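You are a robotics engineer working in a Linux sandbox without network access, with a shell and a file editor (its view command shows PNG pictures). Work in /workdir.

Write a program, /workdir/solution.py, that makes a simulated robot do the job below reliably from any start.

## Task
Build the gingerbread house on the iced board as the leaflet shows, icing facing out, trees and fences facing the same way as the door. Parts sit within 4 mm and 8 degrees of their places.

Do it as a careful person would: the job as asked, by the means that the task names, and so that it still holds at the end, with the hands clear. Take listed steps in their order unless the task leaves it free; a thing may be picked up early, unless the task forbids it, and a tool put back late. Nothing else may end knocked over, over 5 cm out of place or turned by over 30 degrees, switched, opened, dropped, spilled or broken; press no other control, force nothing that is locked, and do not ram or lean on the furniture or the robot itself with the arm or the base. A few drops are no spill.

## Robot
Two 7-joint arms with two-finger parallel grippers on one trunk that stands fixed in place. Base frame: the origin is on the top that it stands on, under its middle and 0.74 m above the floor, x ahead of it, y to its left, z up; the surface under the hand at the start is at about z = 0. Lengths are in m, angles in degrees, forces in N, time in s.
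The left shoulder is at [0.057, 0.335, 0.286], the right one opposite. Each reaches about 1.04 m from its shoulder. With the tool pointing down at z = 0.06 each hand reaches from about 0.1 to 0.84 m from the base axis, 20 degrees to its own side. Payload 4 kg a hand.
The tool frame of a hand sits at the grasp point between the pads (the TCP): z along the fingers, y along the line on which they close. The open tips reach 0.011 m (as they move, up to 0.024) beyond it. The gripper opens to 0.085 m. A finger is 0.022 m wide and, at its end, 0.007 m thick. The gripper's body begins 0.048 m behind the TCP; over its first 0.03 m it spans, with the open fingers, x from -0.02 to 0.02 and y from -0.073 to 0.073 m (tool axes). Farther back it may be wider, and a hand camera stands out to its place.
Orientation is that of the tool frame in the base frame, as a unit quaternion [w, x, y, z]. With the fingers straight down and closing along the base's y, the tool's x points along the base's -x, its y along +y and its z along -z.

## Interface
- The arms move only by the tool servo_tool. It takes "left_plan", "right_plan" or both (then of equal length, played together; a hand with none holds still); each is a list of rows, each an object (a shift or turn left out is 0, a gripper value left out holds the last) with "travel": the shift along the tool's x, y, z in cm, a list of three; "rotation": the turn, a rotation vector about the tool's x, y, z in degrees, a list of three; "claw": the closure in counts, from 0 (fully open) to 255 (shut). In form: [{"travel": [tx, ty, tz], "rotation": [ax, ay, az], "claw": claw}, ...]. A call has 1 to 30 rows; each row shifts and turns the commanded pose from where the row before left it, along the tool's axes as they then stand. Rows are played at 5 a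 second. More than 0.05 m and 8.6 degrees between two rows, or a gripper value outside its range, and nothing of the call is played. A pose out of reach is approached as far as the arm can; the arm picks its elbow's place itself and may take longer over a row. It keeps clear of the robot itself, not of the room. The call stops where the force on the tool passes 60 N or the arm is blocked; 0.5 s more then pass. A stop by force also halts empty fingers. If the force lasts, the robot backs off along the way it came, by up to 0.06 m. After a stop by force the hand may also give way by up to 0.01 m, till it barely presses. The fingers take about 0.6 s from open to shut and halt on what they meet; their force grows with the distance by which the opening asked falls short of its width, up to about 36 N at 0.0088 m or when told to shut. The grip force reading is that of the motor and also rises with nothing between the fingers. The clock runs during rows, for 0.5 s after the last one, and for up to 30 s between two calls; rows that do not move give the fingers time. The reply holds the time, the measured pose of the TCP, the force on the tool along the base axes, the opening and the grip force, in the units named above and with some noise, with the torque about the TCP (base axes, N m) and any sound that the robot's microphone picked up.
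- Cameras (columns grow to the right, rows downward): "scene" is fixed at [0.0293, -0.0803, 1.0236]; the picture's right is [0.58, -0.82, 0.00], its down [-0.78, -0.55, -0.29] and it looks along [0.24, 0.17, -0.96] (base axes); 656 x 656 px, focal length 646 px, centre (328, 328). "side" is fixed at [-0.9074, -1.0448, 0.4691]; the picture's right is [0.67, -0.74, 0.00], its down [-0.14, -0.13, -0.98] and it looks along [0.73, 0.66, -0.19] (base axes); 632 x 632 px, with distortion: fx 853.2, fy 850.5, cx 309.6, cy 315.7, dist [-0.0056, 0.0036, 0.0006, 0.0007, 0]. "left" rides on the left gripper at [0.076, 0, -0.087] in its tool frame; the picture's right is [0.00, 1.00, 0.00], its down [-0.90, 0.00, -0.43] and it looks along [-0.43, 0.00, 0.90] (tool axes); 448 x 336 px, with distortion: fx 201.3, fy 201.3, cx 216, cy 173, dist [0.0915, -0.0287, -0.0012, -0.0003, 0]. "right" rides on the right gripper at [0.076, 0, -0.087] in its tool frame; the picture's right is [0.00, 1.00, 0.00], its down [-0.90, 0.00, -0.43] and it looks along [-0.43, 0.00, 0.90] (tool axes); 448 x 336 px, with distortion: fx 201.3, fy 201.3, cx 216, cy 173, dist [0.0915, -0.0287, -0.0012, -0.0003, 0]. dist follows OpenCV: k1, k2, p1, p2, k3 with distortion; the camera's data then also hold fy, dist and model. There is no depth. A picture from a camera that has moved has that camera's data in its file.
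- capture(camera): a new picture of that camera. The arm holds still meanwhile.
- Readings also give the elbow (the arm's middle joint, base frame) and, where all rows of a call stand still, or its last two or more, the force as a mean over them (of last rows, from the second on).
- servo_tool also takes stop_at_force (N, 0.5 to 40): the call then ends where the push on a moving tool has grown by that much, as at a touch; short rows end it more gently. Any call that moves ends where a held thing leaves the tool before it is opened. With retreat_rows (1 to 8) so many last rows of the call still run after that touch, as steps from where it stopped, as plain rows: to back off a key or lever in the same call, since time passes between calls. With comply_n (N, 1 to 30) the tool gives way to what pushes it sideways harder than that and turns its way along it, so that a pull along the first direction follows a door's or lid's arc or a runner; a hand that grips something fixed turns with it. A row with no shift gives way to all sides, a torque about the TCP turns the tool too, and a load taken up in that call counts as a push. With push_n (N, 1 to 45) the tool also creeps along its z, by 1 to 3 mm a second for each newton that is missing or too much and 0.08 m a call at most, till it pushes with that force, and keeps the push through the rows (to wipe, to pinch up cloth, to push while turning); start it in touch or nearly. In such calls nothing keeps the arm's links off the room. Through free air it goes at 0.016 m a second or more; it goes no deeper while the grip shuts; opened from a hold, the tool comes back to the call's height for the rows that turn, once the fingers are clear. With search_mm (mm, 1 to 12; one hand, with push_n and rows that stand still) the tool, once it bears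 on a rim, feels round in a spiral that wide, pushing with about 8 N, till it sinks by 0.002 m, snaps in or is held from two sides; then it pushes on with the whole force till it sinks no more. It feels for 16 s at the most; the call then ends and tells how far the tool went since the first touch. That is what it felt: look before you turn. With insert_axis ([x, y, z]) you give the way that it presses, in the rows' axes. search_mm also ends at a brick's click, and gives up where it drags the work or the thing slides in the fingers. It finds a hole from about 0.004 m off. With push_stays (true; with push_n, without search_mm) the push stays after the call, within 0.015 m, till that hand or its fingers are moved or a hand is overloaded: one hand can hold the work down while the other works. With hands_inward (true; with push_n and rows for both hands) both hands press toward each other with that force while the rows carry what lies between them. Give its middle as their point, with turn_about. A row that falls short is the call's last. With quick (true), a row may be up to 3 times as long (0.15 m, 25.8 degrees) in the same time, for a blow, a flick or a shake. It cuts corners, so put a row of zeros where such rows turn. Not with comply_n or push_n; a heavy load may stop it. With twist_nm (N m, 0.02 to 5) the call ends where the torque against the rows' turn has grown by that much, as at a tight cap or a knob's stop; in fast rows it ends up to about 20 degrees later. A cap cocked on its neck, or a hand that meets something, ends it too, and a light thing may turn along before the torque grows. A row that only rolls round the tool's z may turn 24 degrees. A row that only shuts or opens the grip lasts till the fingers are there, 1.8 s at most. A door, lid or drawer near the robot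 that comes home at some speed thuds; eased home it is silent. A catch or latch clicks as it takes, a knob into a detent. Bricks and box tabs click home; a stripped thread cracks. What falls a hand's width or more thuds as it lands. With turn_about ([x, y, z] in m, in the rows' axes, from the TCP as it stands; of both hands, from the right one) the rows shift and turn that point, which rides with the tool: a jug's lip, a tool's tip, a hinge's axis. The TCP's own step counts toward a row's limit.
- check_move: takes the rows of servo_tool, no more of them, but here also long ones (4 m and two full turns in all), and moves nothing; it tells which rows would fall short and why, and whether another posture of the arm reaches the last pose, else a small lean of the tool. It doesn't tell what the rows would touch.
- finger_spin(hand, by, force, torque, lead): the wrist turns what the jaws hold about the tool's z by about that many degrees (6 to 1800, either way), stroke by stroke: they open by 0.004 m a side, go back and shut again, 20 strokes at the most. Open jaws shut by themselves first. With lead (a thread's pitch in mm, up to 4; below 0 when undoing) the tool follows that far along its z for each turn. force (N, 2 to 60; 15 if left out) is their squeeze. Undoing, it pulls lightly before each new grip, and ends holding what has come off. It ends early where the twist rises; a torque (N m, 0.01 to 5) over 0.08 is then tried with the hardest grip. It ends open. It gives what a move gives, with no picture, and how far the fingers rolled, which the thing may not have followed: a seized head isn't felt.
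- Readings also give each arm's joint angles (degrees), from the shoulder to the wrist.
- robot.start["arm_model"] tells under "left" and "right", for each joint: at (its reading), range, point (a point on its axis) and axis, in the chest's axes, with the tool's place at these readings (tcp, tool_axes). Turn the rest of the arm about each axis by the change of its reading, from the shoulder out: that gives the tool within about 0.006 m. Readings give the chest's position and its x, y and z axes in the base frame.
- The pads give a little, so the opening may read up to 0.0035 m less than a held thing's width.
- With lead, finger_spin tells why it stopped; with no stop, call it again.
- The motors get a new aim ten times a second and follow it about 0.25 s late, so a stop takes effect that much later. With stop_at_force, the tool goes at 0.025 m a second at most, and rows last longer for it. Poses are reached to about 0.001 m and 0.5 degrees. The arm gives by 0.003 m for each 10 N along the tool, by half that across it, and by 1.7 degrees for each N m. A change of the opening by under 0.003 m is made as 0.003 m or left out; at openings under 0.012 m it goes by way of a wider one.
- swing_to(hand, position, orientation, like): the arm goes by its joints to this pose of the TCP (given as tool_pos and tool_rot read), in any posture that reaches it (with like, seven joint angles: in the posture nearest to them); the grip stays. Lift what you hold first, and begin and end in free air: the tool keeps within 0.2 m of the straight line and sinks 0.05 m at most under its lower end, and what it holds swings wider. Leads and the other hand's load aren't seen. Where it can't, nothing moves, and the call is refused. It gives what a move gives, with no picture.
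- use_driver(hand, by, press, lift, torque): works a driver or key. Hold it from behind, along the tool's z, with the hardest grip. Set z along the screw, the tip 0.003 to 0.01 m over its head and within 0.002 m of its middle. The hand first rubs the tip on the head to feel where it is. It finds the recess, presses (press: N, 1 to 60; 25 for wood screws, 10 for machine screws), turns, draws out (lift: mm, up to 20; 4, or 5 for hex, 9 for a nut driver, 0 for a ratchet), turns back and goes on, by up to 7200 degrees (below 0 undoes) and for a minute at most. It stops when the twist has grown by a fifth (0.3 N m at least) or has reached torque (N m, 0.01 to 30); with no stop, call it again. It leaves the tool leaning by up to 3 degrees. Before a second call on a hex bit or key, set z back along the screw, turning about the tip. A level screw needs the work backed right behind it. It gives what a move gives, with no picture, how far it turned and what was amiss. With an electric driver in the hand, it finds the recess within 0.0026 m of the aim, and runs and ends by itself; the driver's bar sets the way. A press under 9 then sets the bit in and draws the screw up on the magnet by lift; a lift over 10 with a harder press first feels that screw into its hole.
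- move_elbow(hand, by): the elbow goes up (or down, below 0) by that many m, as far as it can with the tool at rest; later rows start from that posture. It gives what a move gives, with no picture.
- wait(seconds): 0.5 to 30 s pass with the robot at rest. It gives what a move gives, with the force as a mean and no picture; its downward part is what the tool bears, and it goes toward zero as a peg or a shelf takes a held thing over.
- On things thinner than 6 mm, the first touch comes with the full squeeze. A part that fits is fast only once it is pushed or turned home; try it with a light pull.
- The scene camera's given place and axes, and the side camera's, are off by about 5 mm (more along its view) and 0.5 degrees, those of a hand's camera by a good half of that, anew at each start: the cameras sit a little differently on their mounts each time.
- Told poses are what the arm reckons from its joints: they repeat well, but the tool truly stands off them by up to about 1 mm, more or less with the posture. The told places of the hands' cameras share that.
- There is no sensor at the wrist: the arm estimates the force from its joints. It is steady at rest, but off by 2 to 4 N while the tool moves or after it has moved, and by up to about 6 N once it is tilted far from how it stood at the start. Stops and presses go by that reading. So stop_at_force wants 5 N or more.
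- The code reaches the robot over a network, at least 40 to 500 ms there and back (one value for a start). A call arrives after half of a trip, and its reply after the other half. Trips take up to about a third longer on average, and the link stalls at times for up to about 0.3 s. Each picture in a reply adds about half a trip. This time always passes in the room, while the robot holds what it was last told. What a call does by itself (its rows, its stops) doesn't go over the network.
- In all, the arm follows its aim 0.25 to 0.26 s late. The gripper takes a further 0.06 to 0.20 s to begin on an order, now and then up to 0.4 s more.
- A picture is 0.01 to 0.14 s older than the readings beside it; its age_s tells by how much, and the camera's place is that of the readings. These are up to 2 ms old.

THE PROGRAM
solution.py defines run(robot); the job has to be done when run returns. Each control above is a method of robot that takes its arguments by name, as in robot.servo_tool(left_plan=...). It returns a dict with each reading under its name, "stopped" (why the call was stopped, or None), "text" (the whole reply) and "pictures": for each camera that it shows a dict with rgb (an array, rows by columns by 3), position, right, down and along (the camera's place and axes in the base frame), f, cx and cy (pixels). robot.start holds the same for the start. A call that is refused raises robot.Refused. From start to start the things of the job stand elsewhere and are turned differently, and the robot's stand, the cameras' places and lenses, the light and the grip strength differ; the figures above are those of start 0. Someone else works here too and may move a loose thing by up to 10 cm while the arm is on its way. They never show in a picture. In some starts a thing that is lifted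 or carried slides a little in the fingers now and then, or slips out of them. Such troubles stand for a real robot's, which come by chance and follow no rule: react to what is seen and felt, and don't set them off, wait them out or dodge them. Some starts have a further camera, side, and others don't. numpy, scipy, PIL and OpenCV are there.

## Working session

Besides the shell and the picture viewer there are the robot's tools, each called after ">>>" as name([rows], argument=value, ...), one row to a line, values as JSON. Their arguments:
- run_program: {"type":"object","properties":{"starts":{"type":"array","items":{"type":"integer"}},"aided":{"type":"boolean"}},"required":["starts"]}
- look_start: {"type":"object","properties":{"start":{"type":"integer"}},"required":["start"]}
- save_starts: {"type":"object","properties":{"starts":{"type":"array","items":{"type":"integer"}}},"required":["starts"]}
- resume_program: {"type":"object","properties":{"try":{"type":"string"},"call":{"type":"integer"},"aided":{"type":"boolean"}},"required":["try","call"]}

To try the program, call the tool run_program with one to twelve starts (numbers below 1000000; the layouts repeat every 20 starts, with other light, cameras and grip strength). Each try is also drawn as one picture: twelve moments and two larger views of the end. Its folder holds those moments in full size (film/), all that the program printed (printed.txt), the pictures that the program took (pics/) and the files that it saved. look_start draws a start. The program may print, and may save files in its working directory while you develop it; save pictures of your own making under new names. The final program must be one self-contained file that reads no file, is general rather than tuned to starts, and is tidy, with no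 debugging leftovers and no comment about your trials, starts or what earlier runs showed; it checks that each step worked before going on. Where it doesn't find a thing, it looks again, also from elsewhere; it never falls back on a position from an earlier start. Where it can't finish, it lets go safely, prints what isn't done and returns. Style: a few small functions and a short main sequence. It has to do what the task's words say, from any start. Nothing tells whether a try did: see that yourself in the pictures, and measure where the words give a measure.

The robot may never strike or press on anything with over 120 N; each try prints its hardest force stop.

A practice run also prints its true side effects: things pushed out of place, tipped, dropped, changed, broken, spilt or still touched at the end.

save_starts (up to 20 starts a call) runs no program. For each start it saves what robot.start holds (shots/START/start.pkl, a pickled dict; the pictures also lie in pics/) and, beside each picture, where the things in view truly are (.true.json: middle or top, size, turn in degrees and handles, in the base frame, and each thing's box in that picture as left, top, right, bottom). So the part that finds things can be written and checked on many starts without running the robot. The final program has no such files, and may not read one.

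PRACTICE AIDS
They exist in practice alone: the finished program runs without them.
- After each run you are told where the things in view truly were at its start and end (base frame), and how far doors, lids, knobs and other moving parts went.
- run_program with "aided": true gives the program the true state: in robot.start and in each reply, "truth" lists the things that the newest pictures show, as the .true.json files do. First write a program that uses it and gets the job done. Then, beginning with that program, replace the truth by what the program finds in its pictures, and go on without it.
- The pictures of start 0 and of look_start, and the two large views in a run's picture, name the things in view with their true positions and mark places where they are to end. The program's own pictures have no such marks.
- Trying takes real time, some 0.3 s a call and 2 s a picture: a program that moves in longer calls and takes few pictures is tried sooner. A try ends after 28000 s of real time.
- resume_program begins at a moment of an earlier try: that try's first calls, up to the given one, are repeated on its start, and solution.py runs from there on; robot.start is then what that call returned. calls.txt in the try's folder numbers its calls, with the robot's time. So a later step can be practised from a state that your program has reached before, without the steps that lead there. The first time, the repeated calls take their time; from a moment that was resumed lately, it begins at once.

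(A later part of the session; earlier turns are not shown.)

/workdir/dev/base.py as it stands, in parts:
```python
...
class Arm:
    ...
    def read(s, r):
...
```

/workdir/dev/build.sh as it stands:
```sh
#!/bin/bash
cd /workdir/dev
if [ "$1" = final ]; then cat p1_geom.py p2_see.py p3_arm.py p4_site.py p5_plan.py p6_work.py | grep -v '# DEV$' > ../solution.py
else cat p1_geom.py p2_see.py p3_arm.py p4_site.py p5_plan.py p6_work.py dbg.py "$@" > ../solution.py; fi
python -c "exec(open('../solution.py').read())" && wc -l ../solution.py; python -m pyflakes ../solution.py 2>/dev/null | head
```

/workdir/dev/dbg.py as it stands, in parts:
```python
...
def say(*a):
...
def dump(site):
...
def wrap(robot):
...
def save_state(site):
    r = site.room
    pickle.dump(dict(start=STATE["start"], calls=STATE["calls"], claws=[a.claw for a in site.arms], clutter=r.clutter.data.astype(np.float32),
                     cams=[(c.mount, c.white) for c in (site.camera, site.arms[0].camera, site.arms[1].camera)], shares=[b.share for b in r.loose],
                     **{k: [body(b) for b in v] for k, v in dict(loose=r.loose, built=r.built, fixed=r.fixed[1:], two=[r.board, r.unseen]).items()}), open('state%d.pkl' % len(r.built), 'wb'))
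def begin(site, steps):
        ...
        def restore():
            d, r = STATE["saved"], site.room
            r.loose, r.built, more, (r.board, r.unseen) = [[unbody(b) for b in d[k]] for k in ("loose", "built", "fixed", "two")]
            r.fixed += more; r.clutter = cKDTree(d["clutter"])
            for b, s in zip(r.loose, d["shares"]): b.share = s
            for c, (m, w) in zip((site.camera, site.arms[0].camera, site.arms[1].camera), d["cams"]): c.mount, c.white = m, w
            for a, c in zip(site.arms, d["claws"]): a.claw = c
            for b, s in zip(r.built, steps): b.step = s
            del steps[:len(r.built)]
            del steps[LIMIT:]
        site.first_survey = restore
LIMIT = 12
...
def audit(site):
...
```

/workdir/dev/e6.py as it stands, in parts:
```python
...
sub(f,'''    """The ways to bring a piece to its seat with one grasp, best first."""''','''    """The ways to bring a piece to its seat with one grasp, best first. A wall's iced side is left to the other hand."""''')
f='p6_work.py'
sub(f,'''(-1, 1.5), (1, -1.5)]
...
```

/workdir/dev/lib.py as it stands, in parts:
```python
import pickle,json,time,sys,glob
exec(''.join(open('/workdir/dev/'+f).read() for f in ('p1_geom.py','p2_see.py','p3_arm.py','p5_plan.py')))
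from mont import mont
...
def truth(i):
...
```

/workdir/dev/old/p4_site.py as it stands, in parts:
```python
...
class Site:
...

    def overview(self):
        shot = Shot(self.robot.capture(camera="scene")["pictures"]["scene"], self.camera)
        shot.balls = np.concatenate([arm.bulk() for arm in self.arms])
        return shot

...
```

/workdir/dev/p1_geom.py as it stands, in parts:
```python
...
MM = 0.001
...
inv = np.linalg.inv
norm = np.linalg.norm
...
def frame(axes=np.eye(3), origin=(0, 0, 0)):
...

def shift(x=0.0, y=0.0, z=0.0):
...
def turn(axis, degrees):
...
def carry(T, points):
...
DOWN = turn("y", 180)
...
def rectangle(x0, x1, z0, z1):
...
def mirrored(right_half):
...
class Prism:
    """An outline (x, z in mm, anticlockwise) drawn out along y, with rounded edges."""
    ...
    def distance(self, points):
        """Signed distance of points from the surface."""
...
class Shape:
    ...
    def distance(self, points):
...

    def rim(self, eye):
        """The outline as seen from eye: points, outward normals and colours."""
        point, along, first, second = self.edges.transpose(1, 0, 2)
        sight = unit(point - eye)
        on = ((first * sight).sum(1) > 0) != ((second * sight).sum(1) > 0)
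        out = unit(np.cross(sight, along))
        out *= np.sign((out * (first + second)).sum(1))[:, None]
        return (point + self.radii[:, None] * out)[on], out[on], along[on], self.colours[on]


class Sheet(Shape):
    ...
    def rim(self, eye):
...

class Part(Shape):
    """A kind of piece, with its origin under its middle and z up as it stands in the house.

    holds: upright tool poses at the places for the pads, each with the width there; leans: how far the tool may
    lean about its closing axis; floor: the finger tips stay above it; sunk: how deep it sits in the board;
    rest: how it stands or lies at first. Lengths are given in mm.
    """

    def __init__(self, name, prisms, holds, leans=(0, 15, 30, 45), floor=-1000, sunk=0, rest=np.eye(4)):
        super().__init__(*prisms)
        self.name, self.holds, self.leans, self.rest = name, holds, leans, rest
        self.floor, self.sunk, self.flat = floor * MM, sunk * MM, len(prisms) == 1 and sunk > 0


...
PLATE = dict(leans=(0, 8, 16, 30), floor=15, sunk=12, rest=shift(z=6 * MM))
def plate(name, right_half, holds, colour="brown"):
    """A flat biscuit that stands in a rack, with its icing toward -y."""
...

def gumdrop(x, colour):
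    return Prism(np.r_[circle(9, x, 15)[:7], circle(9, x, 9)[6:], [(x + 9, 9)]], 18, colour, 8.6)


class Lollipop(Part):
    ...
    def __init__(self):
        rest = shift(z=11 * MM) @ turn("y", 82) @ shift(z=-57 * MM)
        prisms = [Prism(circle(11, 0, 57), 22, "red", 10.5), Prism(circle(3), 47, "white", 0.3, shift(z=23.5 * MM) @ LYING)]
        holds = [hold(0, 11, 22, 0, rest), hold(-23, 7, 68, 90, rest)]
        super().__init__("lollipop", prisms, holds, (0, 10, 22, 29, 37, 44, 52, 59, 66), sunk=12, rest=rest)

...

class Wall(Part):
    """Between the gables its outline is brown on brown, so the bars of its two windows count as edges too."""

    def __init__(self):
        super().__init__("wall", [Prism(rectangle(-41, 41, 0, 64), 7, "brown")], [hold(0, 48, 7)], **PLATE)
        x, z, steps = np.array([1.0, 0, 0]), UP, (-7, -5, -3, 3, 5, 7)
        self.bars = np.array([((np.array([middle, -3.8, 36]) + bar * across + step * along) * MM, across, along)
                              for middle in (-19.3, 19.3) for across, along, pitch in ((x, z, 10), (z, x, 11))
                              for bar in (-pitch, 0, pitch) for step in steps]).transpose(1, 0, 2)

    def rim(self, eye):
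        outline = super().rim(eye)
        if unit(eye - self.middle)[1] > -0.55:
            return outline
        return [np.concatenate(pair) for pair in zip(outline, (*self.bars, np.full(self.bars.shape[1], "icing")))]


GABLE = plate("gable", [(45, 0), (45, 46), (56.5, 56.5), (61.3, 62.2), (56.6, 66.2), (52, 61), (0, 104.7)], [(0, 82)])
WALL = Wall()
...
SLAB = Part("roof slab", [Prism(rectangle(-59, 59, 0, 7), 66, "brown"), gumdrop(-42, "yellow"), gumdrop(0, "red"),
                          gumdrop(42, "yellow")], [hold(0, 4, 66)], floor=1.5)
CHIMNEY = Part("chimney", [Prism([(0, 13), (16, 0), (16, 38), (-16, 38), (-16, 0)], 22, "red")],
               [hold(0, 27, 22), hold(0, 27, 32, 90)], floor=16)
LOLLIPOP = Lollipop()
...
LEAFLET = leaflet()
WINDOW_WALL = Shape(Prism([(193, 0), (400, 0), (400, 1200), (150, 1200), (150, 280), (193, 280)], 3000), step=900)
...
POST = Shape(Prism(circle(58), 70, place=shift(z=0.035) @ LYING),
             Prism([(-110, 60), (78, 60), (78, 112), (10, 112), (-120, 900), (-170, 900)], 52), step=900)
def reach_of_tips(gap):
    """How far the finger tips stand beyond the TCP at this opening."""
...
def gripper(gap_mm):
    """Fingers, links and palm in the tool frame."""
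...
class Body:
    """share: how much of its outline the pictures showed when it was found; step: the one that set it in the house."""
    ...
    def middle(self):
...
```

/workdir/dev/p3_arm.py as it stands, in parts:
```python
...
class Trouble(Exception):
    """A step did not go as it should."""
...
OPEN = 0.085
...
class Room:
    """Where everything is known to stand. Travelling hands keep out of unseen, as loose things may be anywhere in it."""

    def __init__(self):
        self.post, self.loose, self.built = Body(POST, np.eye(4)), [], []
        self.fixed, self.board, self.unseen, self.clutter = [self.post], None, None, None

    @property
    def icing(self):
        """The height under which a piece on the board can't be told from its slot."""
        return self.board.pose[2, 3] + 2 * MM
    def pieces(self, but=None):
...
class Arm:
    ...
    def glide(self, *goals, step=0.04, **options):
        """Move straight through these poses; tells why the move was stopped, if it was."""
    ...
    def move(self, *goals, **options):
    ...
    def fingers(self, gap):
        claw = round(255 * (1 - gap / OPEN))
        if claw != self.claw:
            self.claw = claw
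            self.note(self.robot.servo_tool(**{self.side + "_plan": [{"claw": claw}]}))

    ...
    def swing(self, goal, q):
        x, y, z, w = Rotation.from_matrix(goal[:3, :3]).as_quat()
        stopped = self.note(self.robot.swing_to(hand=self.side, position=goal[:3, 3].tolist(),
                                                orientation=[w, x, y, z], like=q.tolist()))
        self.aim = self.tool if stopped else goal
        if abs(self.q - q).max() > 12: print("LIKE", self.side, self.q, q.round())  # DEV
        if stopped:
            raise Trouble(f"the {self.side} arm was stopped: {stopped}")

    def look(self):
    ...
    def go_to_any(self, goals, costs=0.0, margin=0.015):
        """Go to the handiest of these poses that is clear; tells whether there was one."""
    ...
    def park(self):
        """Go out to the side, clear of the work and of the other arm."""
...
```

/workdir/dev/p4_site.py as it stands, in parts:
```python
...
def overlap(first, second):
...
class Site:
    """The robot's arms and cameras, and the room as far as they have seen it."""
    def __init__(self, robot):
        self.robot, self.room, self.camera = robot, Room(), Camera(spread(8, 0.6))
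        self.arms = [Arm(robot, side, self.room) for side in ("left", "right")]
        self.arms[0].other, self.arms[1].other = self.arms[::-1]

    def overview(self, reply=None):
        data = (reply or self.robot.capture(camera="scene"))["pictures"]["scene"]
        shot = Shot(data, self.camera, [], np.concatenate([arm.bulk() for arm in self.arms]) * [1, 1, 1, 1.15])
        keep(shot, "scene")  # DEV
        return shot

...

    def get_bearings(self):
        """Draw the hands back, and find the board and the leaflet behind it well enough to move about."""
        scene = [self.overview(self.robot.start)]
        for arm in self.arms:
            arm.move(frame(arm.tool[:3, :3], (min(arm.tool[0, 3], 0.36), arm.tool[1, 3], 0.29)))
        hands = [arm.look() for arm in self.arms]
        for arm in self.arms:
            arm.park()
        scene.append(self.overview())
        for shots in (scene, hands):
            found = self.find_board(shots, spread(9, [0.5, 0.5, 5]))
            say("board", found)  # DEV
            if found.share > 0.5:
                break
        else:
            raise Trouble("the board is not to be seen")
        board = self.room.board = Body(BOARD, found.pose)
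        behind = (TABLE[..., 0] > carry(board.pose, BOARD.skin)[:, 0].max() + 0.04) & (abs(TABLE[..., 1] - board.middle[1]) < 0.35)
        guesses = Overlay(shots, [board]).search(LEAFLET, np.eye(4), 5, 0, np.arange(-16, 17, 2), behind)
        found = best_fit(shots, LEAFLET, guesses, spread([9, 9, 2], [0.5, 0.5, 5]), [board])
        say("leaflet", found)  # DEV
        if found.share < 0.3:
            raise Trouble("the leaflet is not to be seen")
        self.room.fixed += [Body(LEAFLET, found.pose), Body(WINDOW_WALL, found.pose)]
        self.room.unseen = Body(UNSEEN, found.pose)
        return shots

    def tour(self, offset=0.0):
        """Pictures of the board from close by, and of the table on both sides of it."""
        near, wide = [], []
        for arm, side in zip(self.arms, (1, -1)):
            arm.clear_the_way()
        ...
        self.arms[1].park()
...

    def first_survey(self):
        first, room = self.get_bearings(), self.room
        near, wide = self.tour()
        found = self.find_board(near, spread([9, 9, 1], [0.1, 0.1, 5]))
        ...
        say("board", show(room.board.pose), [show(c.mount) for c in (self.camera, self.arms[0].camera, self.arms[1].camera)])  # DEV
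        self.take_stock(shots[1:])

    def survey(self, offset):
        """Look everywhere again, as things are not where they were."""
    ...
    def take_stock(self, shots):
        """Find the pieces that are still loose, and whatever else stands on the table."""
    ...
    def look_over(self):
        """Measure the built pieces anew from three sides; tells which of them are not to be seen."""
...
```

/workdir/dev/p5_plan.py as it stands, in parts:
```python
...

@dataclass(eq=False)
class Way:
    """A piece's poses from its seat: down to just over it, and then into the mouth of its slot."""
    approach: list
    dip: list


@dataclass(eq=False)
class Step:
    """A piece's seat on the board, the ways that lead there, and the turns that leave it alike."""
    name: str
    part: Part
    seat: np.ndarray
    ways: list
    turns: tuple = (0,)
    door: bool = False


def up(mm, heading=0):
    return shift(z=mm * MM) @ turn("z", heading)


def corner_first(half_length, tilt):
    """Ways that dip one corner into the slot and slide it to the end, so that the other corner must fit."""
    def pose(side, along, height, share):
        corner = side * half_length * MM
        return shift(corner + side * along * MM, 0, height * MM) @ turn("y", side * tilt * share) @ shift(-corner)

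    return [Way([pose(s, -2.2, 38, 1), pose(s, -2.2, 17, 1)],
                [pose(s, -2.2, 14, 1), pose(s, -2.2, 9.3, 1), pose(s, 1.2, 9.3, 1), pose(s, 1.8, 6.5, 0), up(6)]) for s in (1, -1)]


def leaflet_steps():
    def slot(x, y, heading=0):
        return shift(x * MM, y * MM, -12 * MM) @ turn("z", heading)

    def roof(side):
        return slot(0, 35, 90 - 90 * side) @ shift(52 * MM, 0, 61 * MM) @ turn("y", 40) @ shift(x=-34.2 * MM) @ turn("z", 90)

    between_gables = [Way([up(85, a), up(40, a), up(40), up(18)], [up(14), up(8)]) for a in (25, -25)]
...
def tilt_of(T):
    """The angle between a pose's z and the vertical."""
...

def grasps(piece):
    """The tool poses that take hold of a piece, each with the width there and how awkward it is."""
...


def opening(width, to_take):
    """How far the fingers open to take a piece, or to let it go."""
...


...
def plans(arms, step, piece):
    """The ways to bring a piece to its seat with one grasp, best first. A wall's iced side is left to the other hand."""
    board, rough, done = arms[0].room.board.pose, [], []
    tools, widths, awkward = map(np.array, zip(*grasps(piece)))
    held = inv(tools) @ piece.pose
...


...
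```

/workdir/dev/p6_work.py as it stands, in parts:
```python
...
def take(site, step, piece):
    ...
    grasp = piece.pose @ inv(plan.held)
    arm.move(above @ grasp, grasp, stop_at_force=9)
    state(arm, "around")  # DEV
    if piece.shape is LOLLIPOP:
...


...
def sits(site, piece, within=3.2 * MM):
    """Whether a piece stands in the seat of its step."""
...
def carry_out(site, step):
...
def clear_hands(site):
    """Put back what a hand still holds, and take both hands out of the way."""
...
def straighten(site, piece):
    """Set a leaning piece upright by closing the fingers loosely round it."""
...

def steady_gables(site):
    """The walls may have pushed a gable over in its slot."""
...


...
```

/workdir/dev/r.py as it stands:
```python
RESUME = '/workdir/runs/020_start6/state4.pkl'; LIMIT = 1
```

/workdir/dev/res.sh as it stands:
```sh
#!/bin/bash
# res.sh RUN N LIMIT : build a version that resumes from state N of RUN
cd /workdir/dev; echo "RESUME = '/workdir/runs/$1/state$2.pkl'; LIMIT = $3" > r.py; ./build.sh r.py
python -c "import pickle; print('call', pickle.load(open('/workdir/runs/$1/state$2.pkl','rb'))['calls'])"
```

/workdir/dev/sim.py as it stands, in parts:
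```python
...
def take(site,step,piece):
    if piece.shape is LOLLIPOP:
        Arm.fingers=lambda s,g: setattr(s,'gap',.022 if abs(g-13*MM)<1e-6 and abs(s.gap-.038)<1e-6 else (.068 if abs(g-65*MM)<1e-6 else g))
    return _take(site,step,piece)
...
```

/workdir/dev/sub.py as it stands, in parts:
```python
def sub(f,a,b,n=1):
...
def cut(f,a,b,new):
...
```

View /workdir/v/a.png

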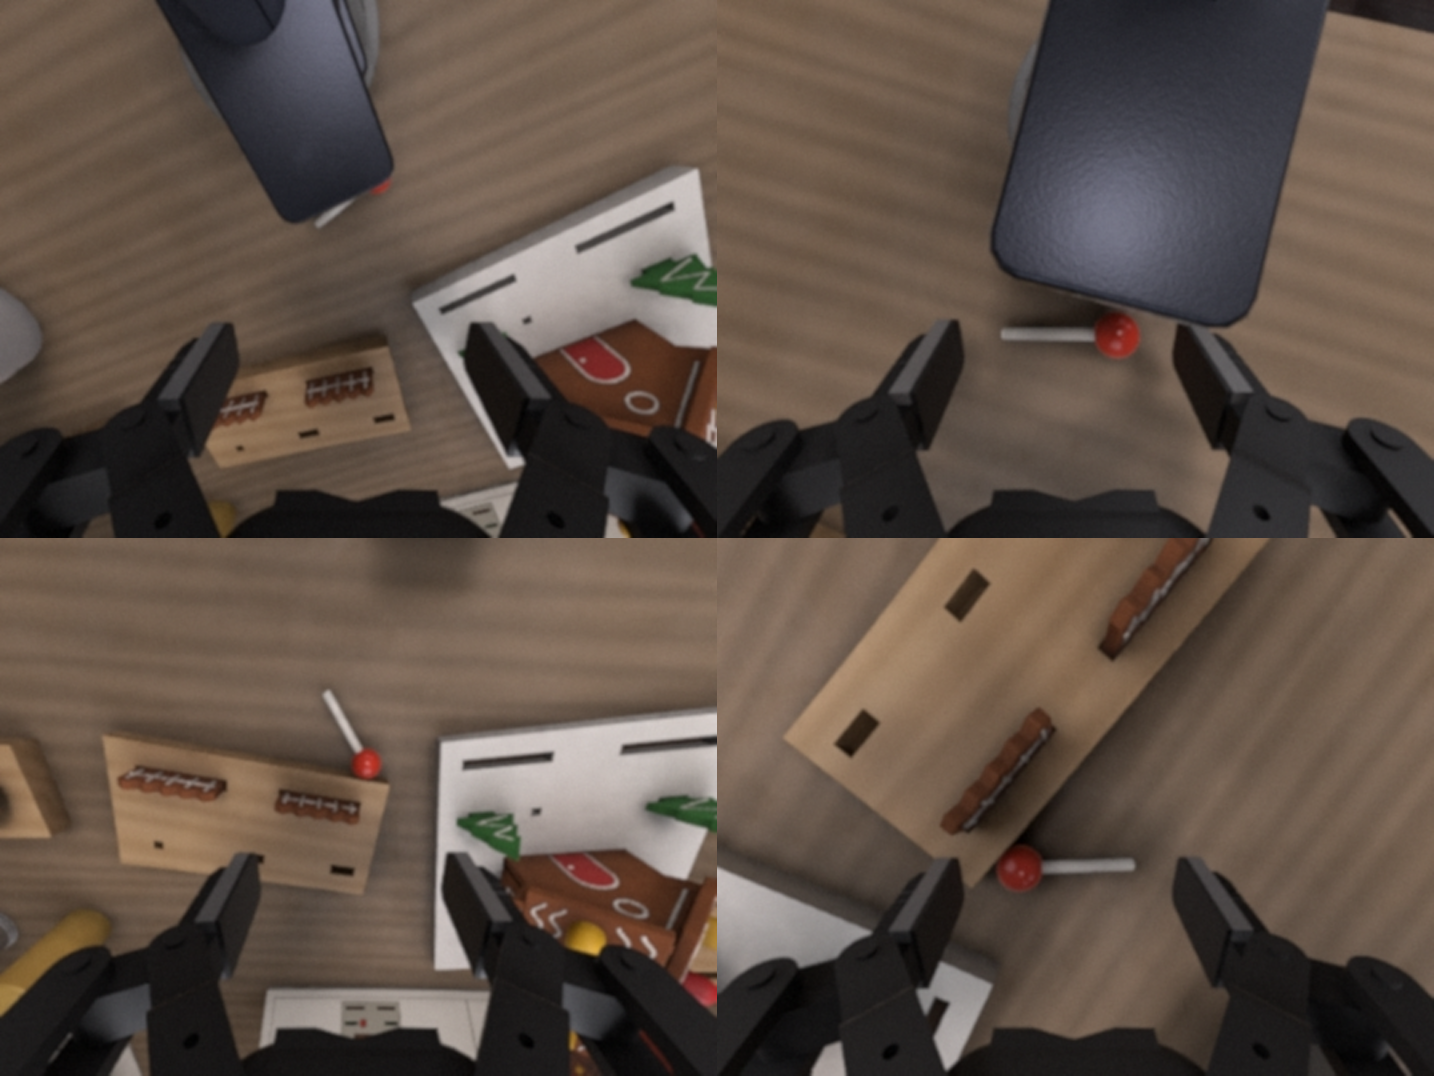

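```bash
cd /workdir/runs; for f in */say.txt; do awk -v f=$f '/STEP/{l=($5=="lollipop")} l&&/\[(shut|lifted)\]/{print f, $0}' $f; done | sed 's/\[-\?[0-9. -]*\] ypr \[[0-9. -]*\]//' | cut -c1-140; cd ../dev; cat t25.py; cat plot.py
```

```text
017_start0/say.txt  724 #436 p116     [shut]  F=[-0.6, -0.4, 2.3] gap=21.6 grip=1.9
017_start0/say.txt  726 #437 p116     [lifted]  F=[0.3, 0.2, -1.8] gap=21.6 grip=2.2
017_start5/say.txt  866 #470 p124     [shut]  F=[0.3, 1.4, 0.0] gap=21.5 grip=2.1
017_start5/say.txt  867 #471 p124     [lifted]  F=[-0.4, 1.5, -0.4] gap=21.5 grip=1.9
020_start3/say.txt  852 #561 p176     [shut]  F=[0.1, 0.6, 1.2] gap=21.8 grip=8.5
020_start3/say.txt  853 #562 p176     [lifted]  F=[-0.9, 0.2, 1.9] gap=21.8 grip=9.2
020_start6/say.txt 1094 #488 p140     [shut]  F=[-2.5, -0.8, -0.3] gap=22.1 grip=16.2
020_start6/say.txt 1096 #489 p140     [lifted]  F=[-1.2, -0.7, -0.5] gap=22.1 grip=16.0
022_start1/say.txt 1057 #468 p119     [shut]  F=[-0.1, -0.8, -0.4] gap=21.6 grip=35.7
022_start1/say.txt 1059 #469 p119     [lifted]  F=[1.2, -0.2, -3.2] gap=21.6 grip=35.9
022_start1/say.txt 1122 #491 p121     [shut]  F=[0.1, -0.8, 2.2] gap=22.0 grip=30.1
022_start1/say.txt 1124 #492 p121     [lifted]  F=[-0.3, -1.2, 1.9] gap=22.0 grip=30.0
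022_start12/say.txt  926 #464 p119     [shut]  F=[0.6, 1.3, 1.6] gap=67.5 grip=4.6
022_start2/say.txt 1162 #486 p121     [shut]  F=[-0.5, 0.2, 2.3] gap=67.7 grip=5.0
022_start2/say.txt 1164 #487 p121     [lifted]  F=[-0.4, 0.1, -0.1] gap=67.7 grip=4.6
022_start2/say.txt 1242 #509 p123     [shut]  F=[2.6, 0.2, 0.9] gap=21.6 grip=23.4
022_start2/say.txt 1244 #510 p123     [lifted]  F=[1.2, 2.1, 1.5] gap=21.6 grip=23.0
022_start3/say.txt  860 #469 p119     [shut]  F=[0.1, -0.2, 2.3] gap=21.8 grip=21.9
022_start3/say.txt  862 #470 p119     [lifted]  F=[-0.4, 0.0, 1.7] gap=21.8 grip=22.4
exec(open('/workdir/dev/t23.py').read())
for arg in sys.argv[1:]:
    i,k=map(int,arg.split(':')); site,step,piece=upto(i,k); print(arg,step.name,piece.middle)
    try: carry_out(site,step)
    except Trouble as e: print('TROUBLE',e)
    for n in NOTES: print('  ',n[:200]) if 'plan' in n or 'watch' in n else 0
    NOTES.clear()
exec(open('/workdir/dev/lib.py').read())
def plot(i):
    im=np.full((560,420,3),255,np.uint8); P=lambda p:np.stack([ (0.5-p[...,1])*400+10, (0.8-p[...,0])*400+100 ],-1).astype(np.int32)
    im=np.full((440,560,3),255,np.uint8); P=lambda p:np.stack([ (0.55-p[...,1])*500, (0.72-p[...,0])*500 ],-1).astype(np.int32)
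    room,arms=truth_room(i)
    for p in P(room.clutter.data): cv2.circle(im,tuple(p.tolist()),1,(200,200,200),-1)
    for b in room.fixed[:2]+[room.board]+room.loose:
        col={'brown':(150,80,30),'green':(0,150,0),'red':(220,0,0),'white':(0,0,220)}.get(b.shape.colour,(0,0,0))
        for pr in b.shape.prisms: cv2.polylines(im,[cv2.convexHull(P(carry(b.pose,pr.corners).reshape(-1,3)))],True,col,1)
    for s in leaflet_steps():
        if s.part.sunk: cv2.polylines(im,[cv2.convexHull(P(carry(room.board.pose@s.seat,s.part.skin)))],True,(120,120,255),1)
    for a in arms: cv2.circle(im,tuple(P(a.stand[0,:3]).tolist()),27,(0,0,0),1)
    cv2.putText(im,str(i),(5,25),0,.9,(0,0,0),2); return im
mont([plot(int(i)) for i in sys.argv[1:]],'/workdir/v/a.png',3,1)
```

```bash
cd /workdir/dev; python - <<'E'
exec(open('lib.py').read())
for i in range(20):
    T=truth(i)
    l=[t for t in T if 'lollipop' in t['name']][0]
    print(i,l['centre'],l['yaw'],l.get('tilt'), [(t['name'],t['size']) for t in T if 'rack' in t['name']] if i==0 else '')
E
```

```text
0 [0.184, -0.1, 0.008] 176.0 82 [('biscuit rack', [0.26, 0.104, 0.018]), ('biscuit rack', [0.2, 0.104, 0.018])]
1 [0.393, -0.328, 0.008] -68.0 82 
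2 [0.429, -0.382, 0.008] 82.0 82 
3 [0.542, -0.375, 0.008] -109.0 82 
4 [0.513, -0.325, 0.008] 113.0 82 
5 [0.488, -0.24, 0.008] -14.0 82 
6 [0.515, -0.367, 0.008] -70.0 82 
7 [0.111, -0.09, 0.008] 142.0 82 
8 [0.195, -0.311, 0.008] -103.0 82 
9 [0.196, -0.16, 0.008] -175.0 82 
10 [0.349, -0.359, 0.008] -11.0 82 
11 [0.421, -0.211, 0.008] -136.0 82 
12 [0.091, -0.003, 0.008] -165.0 82 
13 [0.175, -0.178, 0.008] -103.0 82 
14 [0.101, -0.151, 0.008] -95.0 82 
15 [0.406, -0.283, 0.008] -153.0 82 
16 [0.313, -0.324, 0.008] -138.0 82 
17 [0.186, -0.069, 0.008] -96.0 82 
18 [0.291, -0.36, 0.008] 130.0 82 
19 [0.236, -0.383, 0.008] 136.0 82 
```

```bash
cd /workdir/dev; grep -A3 'STEP lollipop' ../runs/022_start2/say.txt | cut -c1-200; cat sub.py; cat t23.py; mkdir -p old/022; cp p?_*.py dbg.py old/022/
```

```text
1094 #471 p119 STEP lollipop
1118 #479 p120   refit lollipop [ 0.3 -0.3 -0.5] ypr [ 0.  0. -0.] 66/66 err [-0.3  1.4  0.3] tilt 82
1118 #479 p120   plan right cost 1.2 tilt 0 [-0.  33.4 13.9] ypr [-90. -82. 180.] [ -8.  33.   0. 120.   1.  28. -90.] [  99.   39.   30.  108.  -29.   40. -142.]
1157 #484 p121   refit lollipop [ 0.5 -0.5 -0.4] ypr [-0.   0.   0.7] 66/66 err [-0.5  0.6 -0.1] tilt 82
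def sub(f,a,b,n=1):
    s=open(f).read(); assert s.count(a)>=1,(f,a); open(f,'w').write(s.replace(a,b) if n==0 else s.replace(a,b,n))
def cut(f,a,b,new):
    s=open(f).read(); i=s.index(a); j=s.index(b,i) if b else len(s); open(f,'w').write(s[:i]+new+s[j:])
__name__='x'
exec(open('/workdir/dev/sim.py').read())
def upto(i,k):
    site=SimSite(i); room=site.room
    for a in site.arms: a.move(frame(a.tool[:3,:3],(min(a.tool[0,3],.36),a.tool[1,3],.29)))
    for a in site.arms: a.park()
    steps=leaflet_steps()
    def pick(step):
        seat=(room.board.pose@step.seat)[:3,3]
        return min([p for p in room.loose if p.shape is step.part and p.door==step.door],key=lambda p:norm(p.middle-seat))
    for step in steps[:k]:
        room.loose.remove(pick(step)); room.built.append(Body(step.part,room.board.pose@step.seat))
    return site,steps[k],pick(steps[k])
def why(arm,start,q0,goal,q1,load=None):
    for h in (0,.17,.23,.32):
        a=arm.lifted(start,q0,h,load); b=arm.lifted(goal,q1,h,load)
        if not(a and b): print('   h',h,'lift',bool(a),bool(b)); continue
        way=np.linspace(a[1],b[1],3+int(abs(a[1]-b[1]).max()/7)); tools=arm.kin.chain(way)[2]
        bal=arm.outline(tools,way,arm.gap)
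        print('   h',h,'other %.3f itself %.3f'%(arm.off_other(tools,way),arm.off_itself(tools,way)),' '.join('%.3f'%distance_from([x],bal) for x in arm.room.fixed+[arm.room.unseen]),a[1].round(),b[1].round())
_look=lookouts
def lookouts(plan,load):
    L=_look(plan,load); w=plan.arm.other; print('  lookouts',len(L),[round(l[0],1) for l in L[:5]], 'worker',plan.arm.tool[:3,3],plan.arm.q.round(),'watcher',w.q.round())
    if L and not w.route(w.aim,w.q,*L[0][1:]): why(w,w.aim,w.q,*L[0][1:])
    return L
_travel=Arm.travel
def travel(s,goal,q):
    ok=_travel(s,goal,q)
    if not ok and s.load: print('  travel failed',s.side,goal[:3,3]); why(s,s.aim,s.q,goal,q,s.load)
    return ok
Arm.travel=travel
```

```bash
cd /workdir/dev; cat > e8.py <<'E'
from sub import *
f='p1_geom.py'
cut(f,'class Part(Shape):','def gumdrop','''@dataclass
class Hold:
    """An upright tool pose at a place for the pads, the width there, the tool's leans about its closing axis, and a cost."""
    pose: np.ndarray
    width: float
    leans: tuple
    cost: float


def hold(point, width, leans, cost=0.0, heading=0, rest=np.eye(4)):
    return Hold(inv(rest) @ shift(*np.array(point) * MM) @ turn("z", heading) @ DOWN, width * MM, leans, cost)


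def both_ways(*leans):
    return tuple(sorted({0, *leans, *(-lean for lean in leans)}))


class Part(Shape):
    """A kind of piece, with its origin under its middle and z up as it stands in the house.

    floor: the finger tips stay above it; sunk: how deep it sits in the board; rest: how it stands or lies at first.
    Lengths are given in mm.
    """

    def __init__(self, name, prisms, holds, floor=-1000, sunk=0, rest=np.eye(4)):
        super().__init__(*prisms)
        self.name, self.holds, self.rest = name, holds, rest
        self.floor, self.sunk, self.flat = floor * MM, sunk * MM, len(prisms) == 1 and sunk > 0


class Plate(Part):
    """A flat biscuit that stands in a rack, with its icing toward -y."""

    def __init__(self, name, right_half, places, colour="brown"):
        holds = [hold((x, 0, z), 7, both_ways(8, 16, 30), 0.3 * rank) for rank, (x, z) in enumerate(places)]
        super().__init__(name, [Prism(mirrored(right_half), 7, colour)], holds, 15, 12, shift(z=6 * MM))


''')
cut(f,'        holds = [hold(0, 11, 22, 0, rest)','    def rim(self, eye):\n        centre','''        ball = hold((0, 0, 11), 22, both_ways(10, 22, 29, 37, 44, 52, 59, 66), 0, 0, rest)
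        stick = hold((-30, 0, 6), 6, (0, 10, 20), 0.8, 0, rest)
        ends = [hold((-23, -lean / 7, 7), 68, (lean,), 3, 90, rest) for lean in both_ways(10, 20, 30)]
        super().__init__("lollipop", prisms, [ball, stick, *ends], sunk=12, rest=rest)

''')
sub(f,'class Wall(Part):','class Wall(Plate):')
sub(f,'''super().__init__("wall", [Prism(rectangle(-41, 41, 0, 64), 7, "brown")], [hold(0, 48, 7)], **PLATE)''','''super().__init__("wall", [(41, 0), (41, 64)], [(0, 48)])''')
sub(f,'= plate(','= Plate(',0)
sub(f,'[hold(0, 4, 66)], floor=1.5)','[hold((0, 0, 4), 66, both_ways(15, 30, 45))], floor=1.5)')
sub(f,'[hold(0, 27, 22), hold(0, 27, 32, 90)], floor=16)','[hold((0, 0, 27), 22, both_ways(15, 30, 45)), hold((0, 0, 27), 32, both_ways(15, 30, 45), 0.3, 90)], floor=16)')
f='p5_plan.py'
cut(f,'def grasps(piece):','def opening','''def grasps(piece, bumps):
    """The tool poses that take hold of a piece, each with the width there and how awkward it is."""
    part = piece.shape
    for grip in part.holds:
        reach = reach_of_tips(grip.width)
        tips = [(a, b * grip.width / 2, reach) for a in (-0.011, 0.011) for b in (-1, 1)]
        for flip, lean in product((0, 180), grip.leans):
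            G = grip.pose @ turn("y", lean) @ turn("z", flip) @ shift(z=0.011 - reach)
            G = piece.pose @ shift(z=max(0, part.floor - carry(G, tips)[:, 2].min())) @ G
            G = shift(z=max(0, 1.5 * MM - carry(G, tips)[:, 2].min())) @ G
            failed = sum(norm((G - bump)[:3, 3]) < 0.015 and abs(G[:3, 1] @ bump[:3, 1]) > 0.9 for bump in bumps)
            if G[2, 2] < -0.45:
                yield G, grip.width, grip.cost + (tilt_of(G) / 28) ** 2 + 4 * failed


''')
sub(f,'zip(*grasps(piece))','zip(*grasps(piece, arms[0].room.bumps))')
f='p3_arm.py'
sub(f,'''        if abs(self.q - q).max() > 12: print("LIKE", self.side, self.q, q.round())  # DEV\n''','')
sub(f,'''    """Where everything is known to stand. Travelling hands keep out of unseen, as loose things may be anywhere in it."""
''','''    """Where everything is known to stand, and the grasps at which a hand met something (bumps).

    Travelling hands keep out of unseen, as loose things may be anywhere in it.
    """
''')
sub(f,'self.post, self.loose, self.built = Body(POST, np.eye(4)), [], []','self.post, self.loose, self.built, self.bumps = Body(POST, np.eye(4)), [], [], []')
f='p6_work.py'
sub(f,'''    arm.move(above @ grasp, grasp, stop_at_force=9)
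''','''    if arm.glide(above @ grasp, grasp, stop_at_force=9):
        site.room.bumps.append(grasp)
        raise Trouble(f"the fingers met something beside the {piece.shape.name}")
''')
E
python e8.py; cat > t31.py <<'E'
exec(open('lib.py').read())
P=LOLLIPOP; b=Body(P,P.rest)
for G,w,c in grasps(b,[]):
    if w!=0.022:
        tips=carry(G,[(a,0,reach_of_tips(w)) for a in (-.011,.011)])
        print(w,'%.1f'%c,G[:3,2],tips.ravel()*1000, '%.1f'%(gripper(round(w/MM)).distance(carry(inv(G)@P.rest,P.skin[P.skin[:,2]>.047])).min()*1000))
E
python t31.py
```

```text
0.006 0.8 [ 0.  0. -1.] [-19.    0.    1.5 -41.    0.    1.5] 9.8
0.006 0.9 [-0.17  0.   -0.98] [-21.08   0.     1.5  -42.74   0.     5.32] 9.4
0.006 1.3 [-0.34  0.   -0.94] [-23.43   0.     1.5  -44.1    0.     9.02] 8.9
0.006 0.8 [ 0.  0. -1.] [-41.   -0.    1.5 -19.    0.    1.5] 9.8
0.006 0.9 [-0.17  0.   -0.98] [-42.74  -0.     5.32 -21.08   0.     1.5 ] 9.4
0.006 1.3 [-0.34  0.   -0.94] [-44.1   -0.     9.02 -23.43   0.     1.5 ] 8.9
0.068 4.1 [ 0.    0.5  -0.87] [-23.    19.31  12.5  -23.     0.26   1.5 ] 0.5
0.068 4.1 [ 0.    0.5  -0.87] [-23.     0.26   1.5  -23.    19.31  12.5 ] 0.5
0.068 3.5 [ 0.    0.34 -0.94] [-23.    16.96   9.02 -23.    -3.72   1.5 ] 0.5
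0.068 3.5 [ 0.    0.34 -0.94] [-23.    -3.72   1.5  -23.    16.96   9.02] 0.5
0.068 3.1 [ 0.    0.17 -0.98] [-23.    14.17   5.32 -23.    -7.49   1.5 ] 0.5
0.068 3.1 [ 0.    0.17 -0.98] [-23.    -7.49   1.5  -23.    14.17   5.32] 0.5
0.068 3.0 [-0.  0. -1.] [-23.   11.    1.5 -23.  -11.    1.5] 0.5
0.068 3.0 [-0.  0. -1.] [-23.  -11.    1.5 -23.   11.    1.5] 0.5
0.068 3.1 [-0.   -0.17 -0.98] [-23.     7.49   1.5  -23.   -14.17   5.32] 0.5
0.068 3.1 [-0.   -0.17 -0.98] [-23.   -14.17   5.32 -23.     7.49   1.5 ] 0.5
0.068 3.5 [-0.   -0.34 -0.94] [-23.     3.72   1.5  -23.   -16.96   9.02] 0.5
0.068 3.5 [-0.   -0.34 -0.94] [-23.   -16.96   9.02 -23.     3.72   1.5 ] 0.5
0.068 4.1 [-0.   -0.5  -0.87] [-23.    -0.26   1.5  -23.   -19.31  12.5 ] 0.5
0.068 4.1 [-0.   -0.5  -0.87] [-23.   -19.31  12.5  -23.    -0.26   1.5 ] 0.5
```

```bash
cd /workdir/dev; cat > e9.py <<'E'
from sub import *
f='p1_geom.py'
sub(f,'hold((-30, 0, 6), 6, (0, 10, 20), 0.8, 0, rest)','hold((-28, 0, 6), 6, both_ways(10, 20), 1.5, 0, rest)')
sub(f,'-lean / 7','-lean / 10')
f='p3_arm.py'
sub(f,'claw = round(255 * (1 - gap / OPEN))','claw = min(round(255 * (1 - gap / OPEN)), 255)')
f='p4_site.py'
cut(f,'    def get_bearings(self):','        for shots in (scene, hands):','''    def get_bearings(self, offset):
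        """Draw the hands back, and find the board and the leaflet behind it well enough to move about."""
        scene = [self.overview()]
        for arm in self.arms:
            if offset:
                arm.go_to_any([shift(0.3 + offset, 0.55 * arm.stand[0, 1] + offset, 0.29) @ DOWN])
            else:
                arm.move(frame(arm.tool[:3, :3], (min(arm.tool[0, 3], 0.36), arm.tool[1, 3], 0.29)))
        hands = [arm.look() for arm in self.arms]
        for arm in self.arms:
            arm.park()
        scene.append(self.overview())
''')
sub(f,'''    def overview(self, reply=None):
        data = (reply or self.robot.capture(camera="scene"))["pictures"]["scene"]''','''    def overview(self):
        data = self.robot.capture(camera="scene")["pictures"]["scene"]''')
sub(f,'def tour(self, offset=0.0):','def tour(self, offset):')
sub(f,'''    def first_survey(self):
        first, room = self.get_bearings(), self.room
        near, wide = self.tour()''','''    def first_survey(self, offset):
        """Find the board, true the cameras up against it, and find the pieces."""
        first, room = self.get_bearings(offset), self.room
        near, wide = self.tour(offset)''')
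sub(f,'''        self.take_stock(shots[1:])
''','''        self.take_stock(shots[1:])
        self.surveyed = True
''')
sub(f,'''        self.arms[0].other, self.arms[1].other = self.arms[::-1]
''','''        self.arms[0].other, self.arms[1].other = self.arms[::-1]
        self.surveyed = self.up_to_date = False
''')
sub(f,'''self.room.fixed += [Body(LEAFLET, found.pose), Body(WINDOW_WALL, found.pose)]''','''self.room.fixed[1:] = Body(LEAFLET, found.pose), Body(WINDOW_WALL, found.pose)''')
f='p6_work.py'
cut(f,'def steady_gables(site):',None,'''def leans(piece):
    return piece.shape.flat and piece.shape is not WALL and np.radians(tilt_of(piece.pose)) * piece.shape.middle[2] > 2 * MM


def put_right(site):
    """Look the house over: straighten what leans, and set anew what has left its place."""
    room = site.room
    for _ in range(3):
        unseen = site.look_over()
        amiss = [p for p in room.built if leans(p) or not (p.shape.flat or sits(site, p))]
        amiss = [p for p in amiss if p not in unseen and next(plans(site.arms, p.step, p), None)]
        if not unseen + amiss:
            return
        say("  AMISS", [p.step.name for p in unseen], [p.step.name for p in amiss])  # DEV
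        for piece in amiss:
            if piece.shape.flat:
                straighten(site, piece)
            else:
                room.built.remove(piece)
                room.loose.append(piece)
                carry_out(site, piece.step)
        for piece in unseen:
            find_again(site, piece)


def find_again(site, piece):
    """If a piece that is not seen in its place turns up elsewhere, bring it back."""
    room = site.room
    others = sum(other.shape is piece.shape for other in room.loose)
    room.built.remove(piece)
    site.survey(0.0)
    strays = [other for other in room.loose if other.shape is piece.shape and not overlap(other, piece)]
    if len(strays) > others:
        carry_out(site, piece.step)
    else:
        room.loose = [other for other in room.loose if not overlap(other, piece)]
        room.built.append(piece)


def attempt(site, name, action, *arguments):
    """Do something, looking round anew after each trouble; tells whether it is done."""
    for offset in (0.0, 0.03, -0.03, 0.015):
        try:
            if not site.surveyed:
                site.first_survey(offset)
            elif not site.up_to_date:
                clear_hands(site)
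                site.survey(offset)
            site.up_to_date = True
            action(site, *arguments)
            return True
        except (Trouble, site.robot.Refused) as trouble:
            print(f"{name}: {trouble}")
            say("TROUBLE", trouble)  # DEV
            site.up_to_date = False
    return False


def build(site, steps):
    for step in steps:
        say("STEP", step.name)  # DEV
        save_state(site)  # DEV
        if step.name == "left roof slab":
            attempt(site, "gables", put_right)
        if not attempt(site, step.name, carry_out, step):
            return
        say("  TRUE", audit(site))  # DEV
    attempt(site, "house", put_right)


def run(robot):
    robot = wrap(robot)  # DEV
    site, steps = Site(robot), leaflet_steps()
    begin(site, steps)  # DEV
    try:
        build(site, steps)
        clear_hands(site)
    except (Trouble, robot.Refused) as trouble:
        print(trouble)
    finally:  # DEV
        dump(site)  # DEV
    done = [piece.step for piece in site.room.built if sits(site, piece, 4 * MM)]
    undone = [step.name for step in steps if step not in done]
    print("Not done: " + ", ".join(undone) if undone else "The house is built.")
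''')
f='dbg.py'
sub(f,'''    r = site.room
    pickle.dump(dict(start''','''    r = site.room
    if r.clutter is None: return
    pickle.dump(dict(start''')
sub(f,'''            del steps[LIMIT:]
        site.first_survey = restore''','''            del steps[LIMIT:]
        restore(); site.surveyed = site.up_to_date = True''')
E
python e9.py; ./build.sh; sed -i 's/(.068 if abs(g-65\*MM)<1e-6 else g))/(.068 if abs(g-65*MM)<1e-6 else (.006 if g<0 else g)))/' sim.py
(OMP_NUM_THREADS=1 python t25.py 1:9 2:9 4:9 8:9 > o1.txt 2>&1 &  OMP_NUM_THREADS=1 python t25.py 12:9 13:9 14:9 17:9 > o2.txt 2>&1; wait); cut -c1-150 o1.txt o2.txt | grep -v lookouts
```

```text
1893 ../solution.py
1:9 lollipop [ 0.39 -0.33  0.01]
     plan right cost 0.9 tilt 10 [-57.53  -0.    13.83] ypr [180. -88.   0.] [  28.   35.   36.  122.  -23.   41. -134.] [ 74.  34.   7. 113.  10.  30
     plan left cost 6.8 tilt 44 [31.23  0.   61.54] ypr [-180.  -38. -180.] [ 17.  56. -27.  93.  -5.  70. 143.] [ 99.  32.   8. 123.  92.  24.  44.]
     watch doubt 1.08 [ 0.02 -0.15  0.11] [ -69.   41.  -60.  134.  -21.   50. -117.]
2:9 lollipop [ 0.43 -0.38  0.01]
     plan right cost 3.3 tilt 0 [-28.45   0.    22.35] ypr [  0. -82. 180.] [ -8.  31.  -0. 120.   0.  29.   0.] [ 75.  41.   0.  95.  -0.  44. -75.]
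     plan left cost 7.5 tilt 52 [24.21  0.   65.34] ypr [-180.  -30. -180.] [  7.  56. -25. 106.  -4.  68. 152.] [104.  31.  15. 118.  50.  22.  80.]
     watch doubt 1.36 [ 0.05 -0.2   0.09] [-51.  49. -45. 124.   9.  59. 161.]
4:9 lollipop [ 0.51 -0.33  0.01]
     plan right cost 0.6 tilt 0 [56.45  0.   22.06] ypr [180. -82. 180.] [  12.   40.   15.  100.  -15.   42. -146.] [  7.  35.   0. 110.  -0.  35. -6
     plan right cost 4.7 tilt 22 [47.75 -0.   45.13] ypr [-180.  -60. -180.] [  36.   36.   18.  117.   25.   27. -104.] [ 89.  48.   5. 119.  61.  63
     watch doubt 1.24 [-0.02  0.17  0.1 ] [  11.   21.  -20.  124.  -35.   18. -152.]
8:9 lollipop [ 0.2  -0.31  0.01]
     plan left cost 4.1 tilt 0 [28.45  0.   22.35] ypr [-180.  -82. -180.] [ 78.  61.   1.  52.  -1.  68. -64.] [ 74.  61.   1.  51.  -1.  68. -13.]
     plan left cost 4.9 tilt 22 [47.75  0.   45.13] ypr [-180.  -60. -180.] [ 81.  46.   6.  91.   6.  23. -23.] [ 97.  48.   6. 114.  89.  54.  20.]
     watch doubt 0.87 [ 0.05 -0.12  0.09] [ 26.  18.  28. 130. -57.  46. -64.]
12:9 lollipop [ 0.09 -0.    0.01]
     plan right cost 7.8 tilt 30 [ -9.33 -33.45  15.14] ypr [164.3  -59.05 103.55] [ 44.  44. -28. 113.  -6.  45. 132.] [-45.  42. -39. 128.  19.  48.
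     plan right cost 5.9 tilt 44 [-31.23   0.    61.54] ypr [  0. -38. 180.] [ 39.  43.   9. 124.  18.  54.  14.] [ 100.   44.   15.   95.   28.   61.
     watch doubt 2.20 [ 0.01 -0.08  0.11] [ 44.  30.  -6. 105.  -7.  48. 146.]
13:9 lollipop [ 0.17 -0.18  0.01]
     plan left cost 0.7 tilt 0 [56.45 -0.   22.06] ypr [-180.  -82. -180.] [ 80.  43.   0.  92.  -0.  45. -66.] [75. 45.  0. 87. -0. 48. 46.]
     plan right cost 5.7 tilt 29 [43.12  0.   51.26] ypr [180. -53. 180.] [ 20.  47. -47. 122.  34.  61. 147.] [ 98.  46.  17. 109.  34.  64.  31.]
     watch doubt 0.93 [ 0.01 -0.14  0.1 ] [ 53.  66. -22.  38.  14. 101. 117.]
14:9 lollipop [ 0.1  -0.15  0.01]
     plan left cost 0.8 tilt 0 [56.45 -0.   22.06] ypr [-180.  -82. -180.] [ 88.  40.   0.  98.  -0.  41. -83.] [ 79.  39.   0. 100.  -0.  41.  42.]
     plan right cost 5.0 tilt 37 [37.05  0.   57.25] ypr [180. -45. 180.] [ 38.  50. -38. 112.  22.  66. 150.] [ 99.  43.  17. 105.  33.  60.  40.]
     watch doubt 1.19 [0.02 0.16 0.12] [  -0.   20.  -14.  126.  -37.   38. -164.]
17:9 lollipop [ 0.19 -0.07  0.01]
     plan left cost 2.2 tilt 10 [53.65  0.   33.43] ypr [-180.  -72. -180.] [ 89.  33.   8. 116.  11.  29. -86.] [ 54.  30. -20. 126.   7.  19.  43.]
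     plan right cost 5.6 tilt 37 [-37.05   0.    57.25] ypr [  0. -45. 180.] [67. 49. -1. 95. -4. 73. -6.] [  8.  51. -15.  86. -31.  69. 133.]
     watch doubt 1.74 [0.03 0.17 0.11] [ -5.  22. -22. 127. -29.  25.  38.]
```

```bash
cd /workdir/dev; ./build.sh; grep -n 'step not in done\|def put_right\|def find_again' p6_work.py
```

```text
1893 ../solution.py
206:def put_right(site):
227:def find_again(site, piece):
284:    undone = [step.name for step in steps if step not in done]
```

```bash
cd /workdir/dev; ./res.sh 022_start12 9 3
```

```text
1894 ../solution.py
call 450
```

>>> resume_program(try="022_start12", call=450, aided=true)

```text
start 12: the program ran to its end; ended at 1458 s after 319 calls; force stops 0; side effects: none; picture: runs/023_start12/film.png
truly, at the start (base frame, m): iced board middle [0.29, 0.116, 0.009], turned -85.0 degrees; door gable middle [0.41, 0.31, 0.059], turned -90.0 degrees; window gable middle [0.41, 0.45, 0.059], turned -90.0 degrees; gingerbread wall middle [0.35, 0.45, 0.038], turned -90.0 degrees; biscuit tree middle [0.295, -0.061, 0.041], turned -100.0 degrees; biscuit fence middle [0.231, -0.079, 0.025], turned -100.0 degrees; gingerbread wall middle [0.35, 0.31, 0.038], turned -90.0 degrees; biscuit tree middle [0.282, -0.136, 0.041], turned -100.0 degrees; biscuit fence middle [0.214, -0.177, 0.025], turned -100.0 degrees; red lollipop middle [0.091, -0.003, 0.008], turned -165.0 degrees; roof slab middle [0.083, 0.474, 0.012], turned 154.0 degrees; roof slab middle [0.251, 0.278, 0.012], turned -85.0 degrees; biscuit chimney middle [0.137, -0.137, 0.019], turned 9.0 degrees; gingerbread leaflet middle [0.553, 0.067, 0.133], turned -90.0 degrees; biscuit rack middle [0.38, 0.38, 0.009], turned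 -90.0 degrees; biscuit rack middle [0.252, -0.133, 0.009], turned -100.0 degrees
truly, at the end (base frame, m): iced board middle [0.29, 0.115, 0.009], turned -85.0 degrees; door gable middle [0.28, 0.115, 0.059], turned -85.0 degrees; window gable middle [0.37, 0.122, 0.059], turned 95.0 degrees; gingerbread wall middle [0.33, 0.077, 0.038], turned 5.0 degrees; biscuit tree middle [0.232, 0.175, 0.041], turned -85.0 degrees; biscuit fence middle [0.191, 0.158, 0.025], turned -85.0 degrees; gingerbread wall middle [0.321, 0.159, 0.038], turned -174.0 degrees; biscuit tree middle [0.245, 0.045, 0.041], turned -85.0 degrees; biscuit fence middle [0.202, 0.054, 0.025], turned -85.0 degrees; red lollipop middle [0.242, 0.083, 0.04], turned -23.0 degrees; roof slab middle [0.328, 0.084, 0.098], turned -85.0 degrees; roof slab middle [0.322, 0.153, 0.098], turned -85.0 degrees; biscuit chimney middle [0.325, 0.119, 0.128], turned 95.0 degrees; white piston middle [0.225, -0.63, 0.014], turned -90.0 degrees; press foot middle [0.315, -0.52, 0.013], turned -90.0 degrees; black cross handle middle [0.395, -0.68, 0.008], turned -90.0 degrees
 930 #466 p2   !! right stopped in row 5 (right hand): the held thing left the tool; the commanded pose is now
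lollipop: the right arm was stopped: stopped in row 5 (right hand): the held thing left the tool; the commanded pose is now the measured one
1182 #567 p25   !! right stopped in row 3 (right hand): the force on the tool changed by as much as was asked;
1190 #577 p29   !! right stopped in row 4 (right hand): the force on the tool changed by as much as was asked;
1195 #584 p33   !! right stopped in row 3 (right hand): the force on the tool changed by as much as was asked;
1202 #594 p37   !! right stopped in row 4 (right hand): the force on the tool changed by as much as was asked;
1217 #614 p45   !! right stopped in row 3 (right hand): the force on the tool changed by as much as was asked;
1458 #769 p98 cpu 271
The house is built.
```

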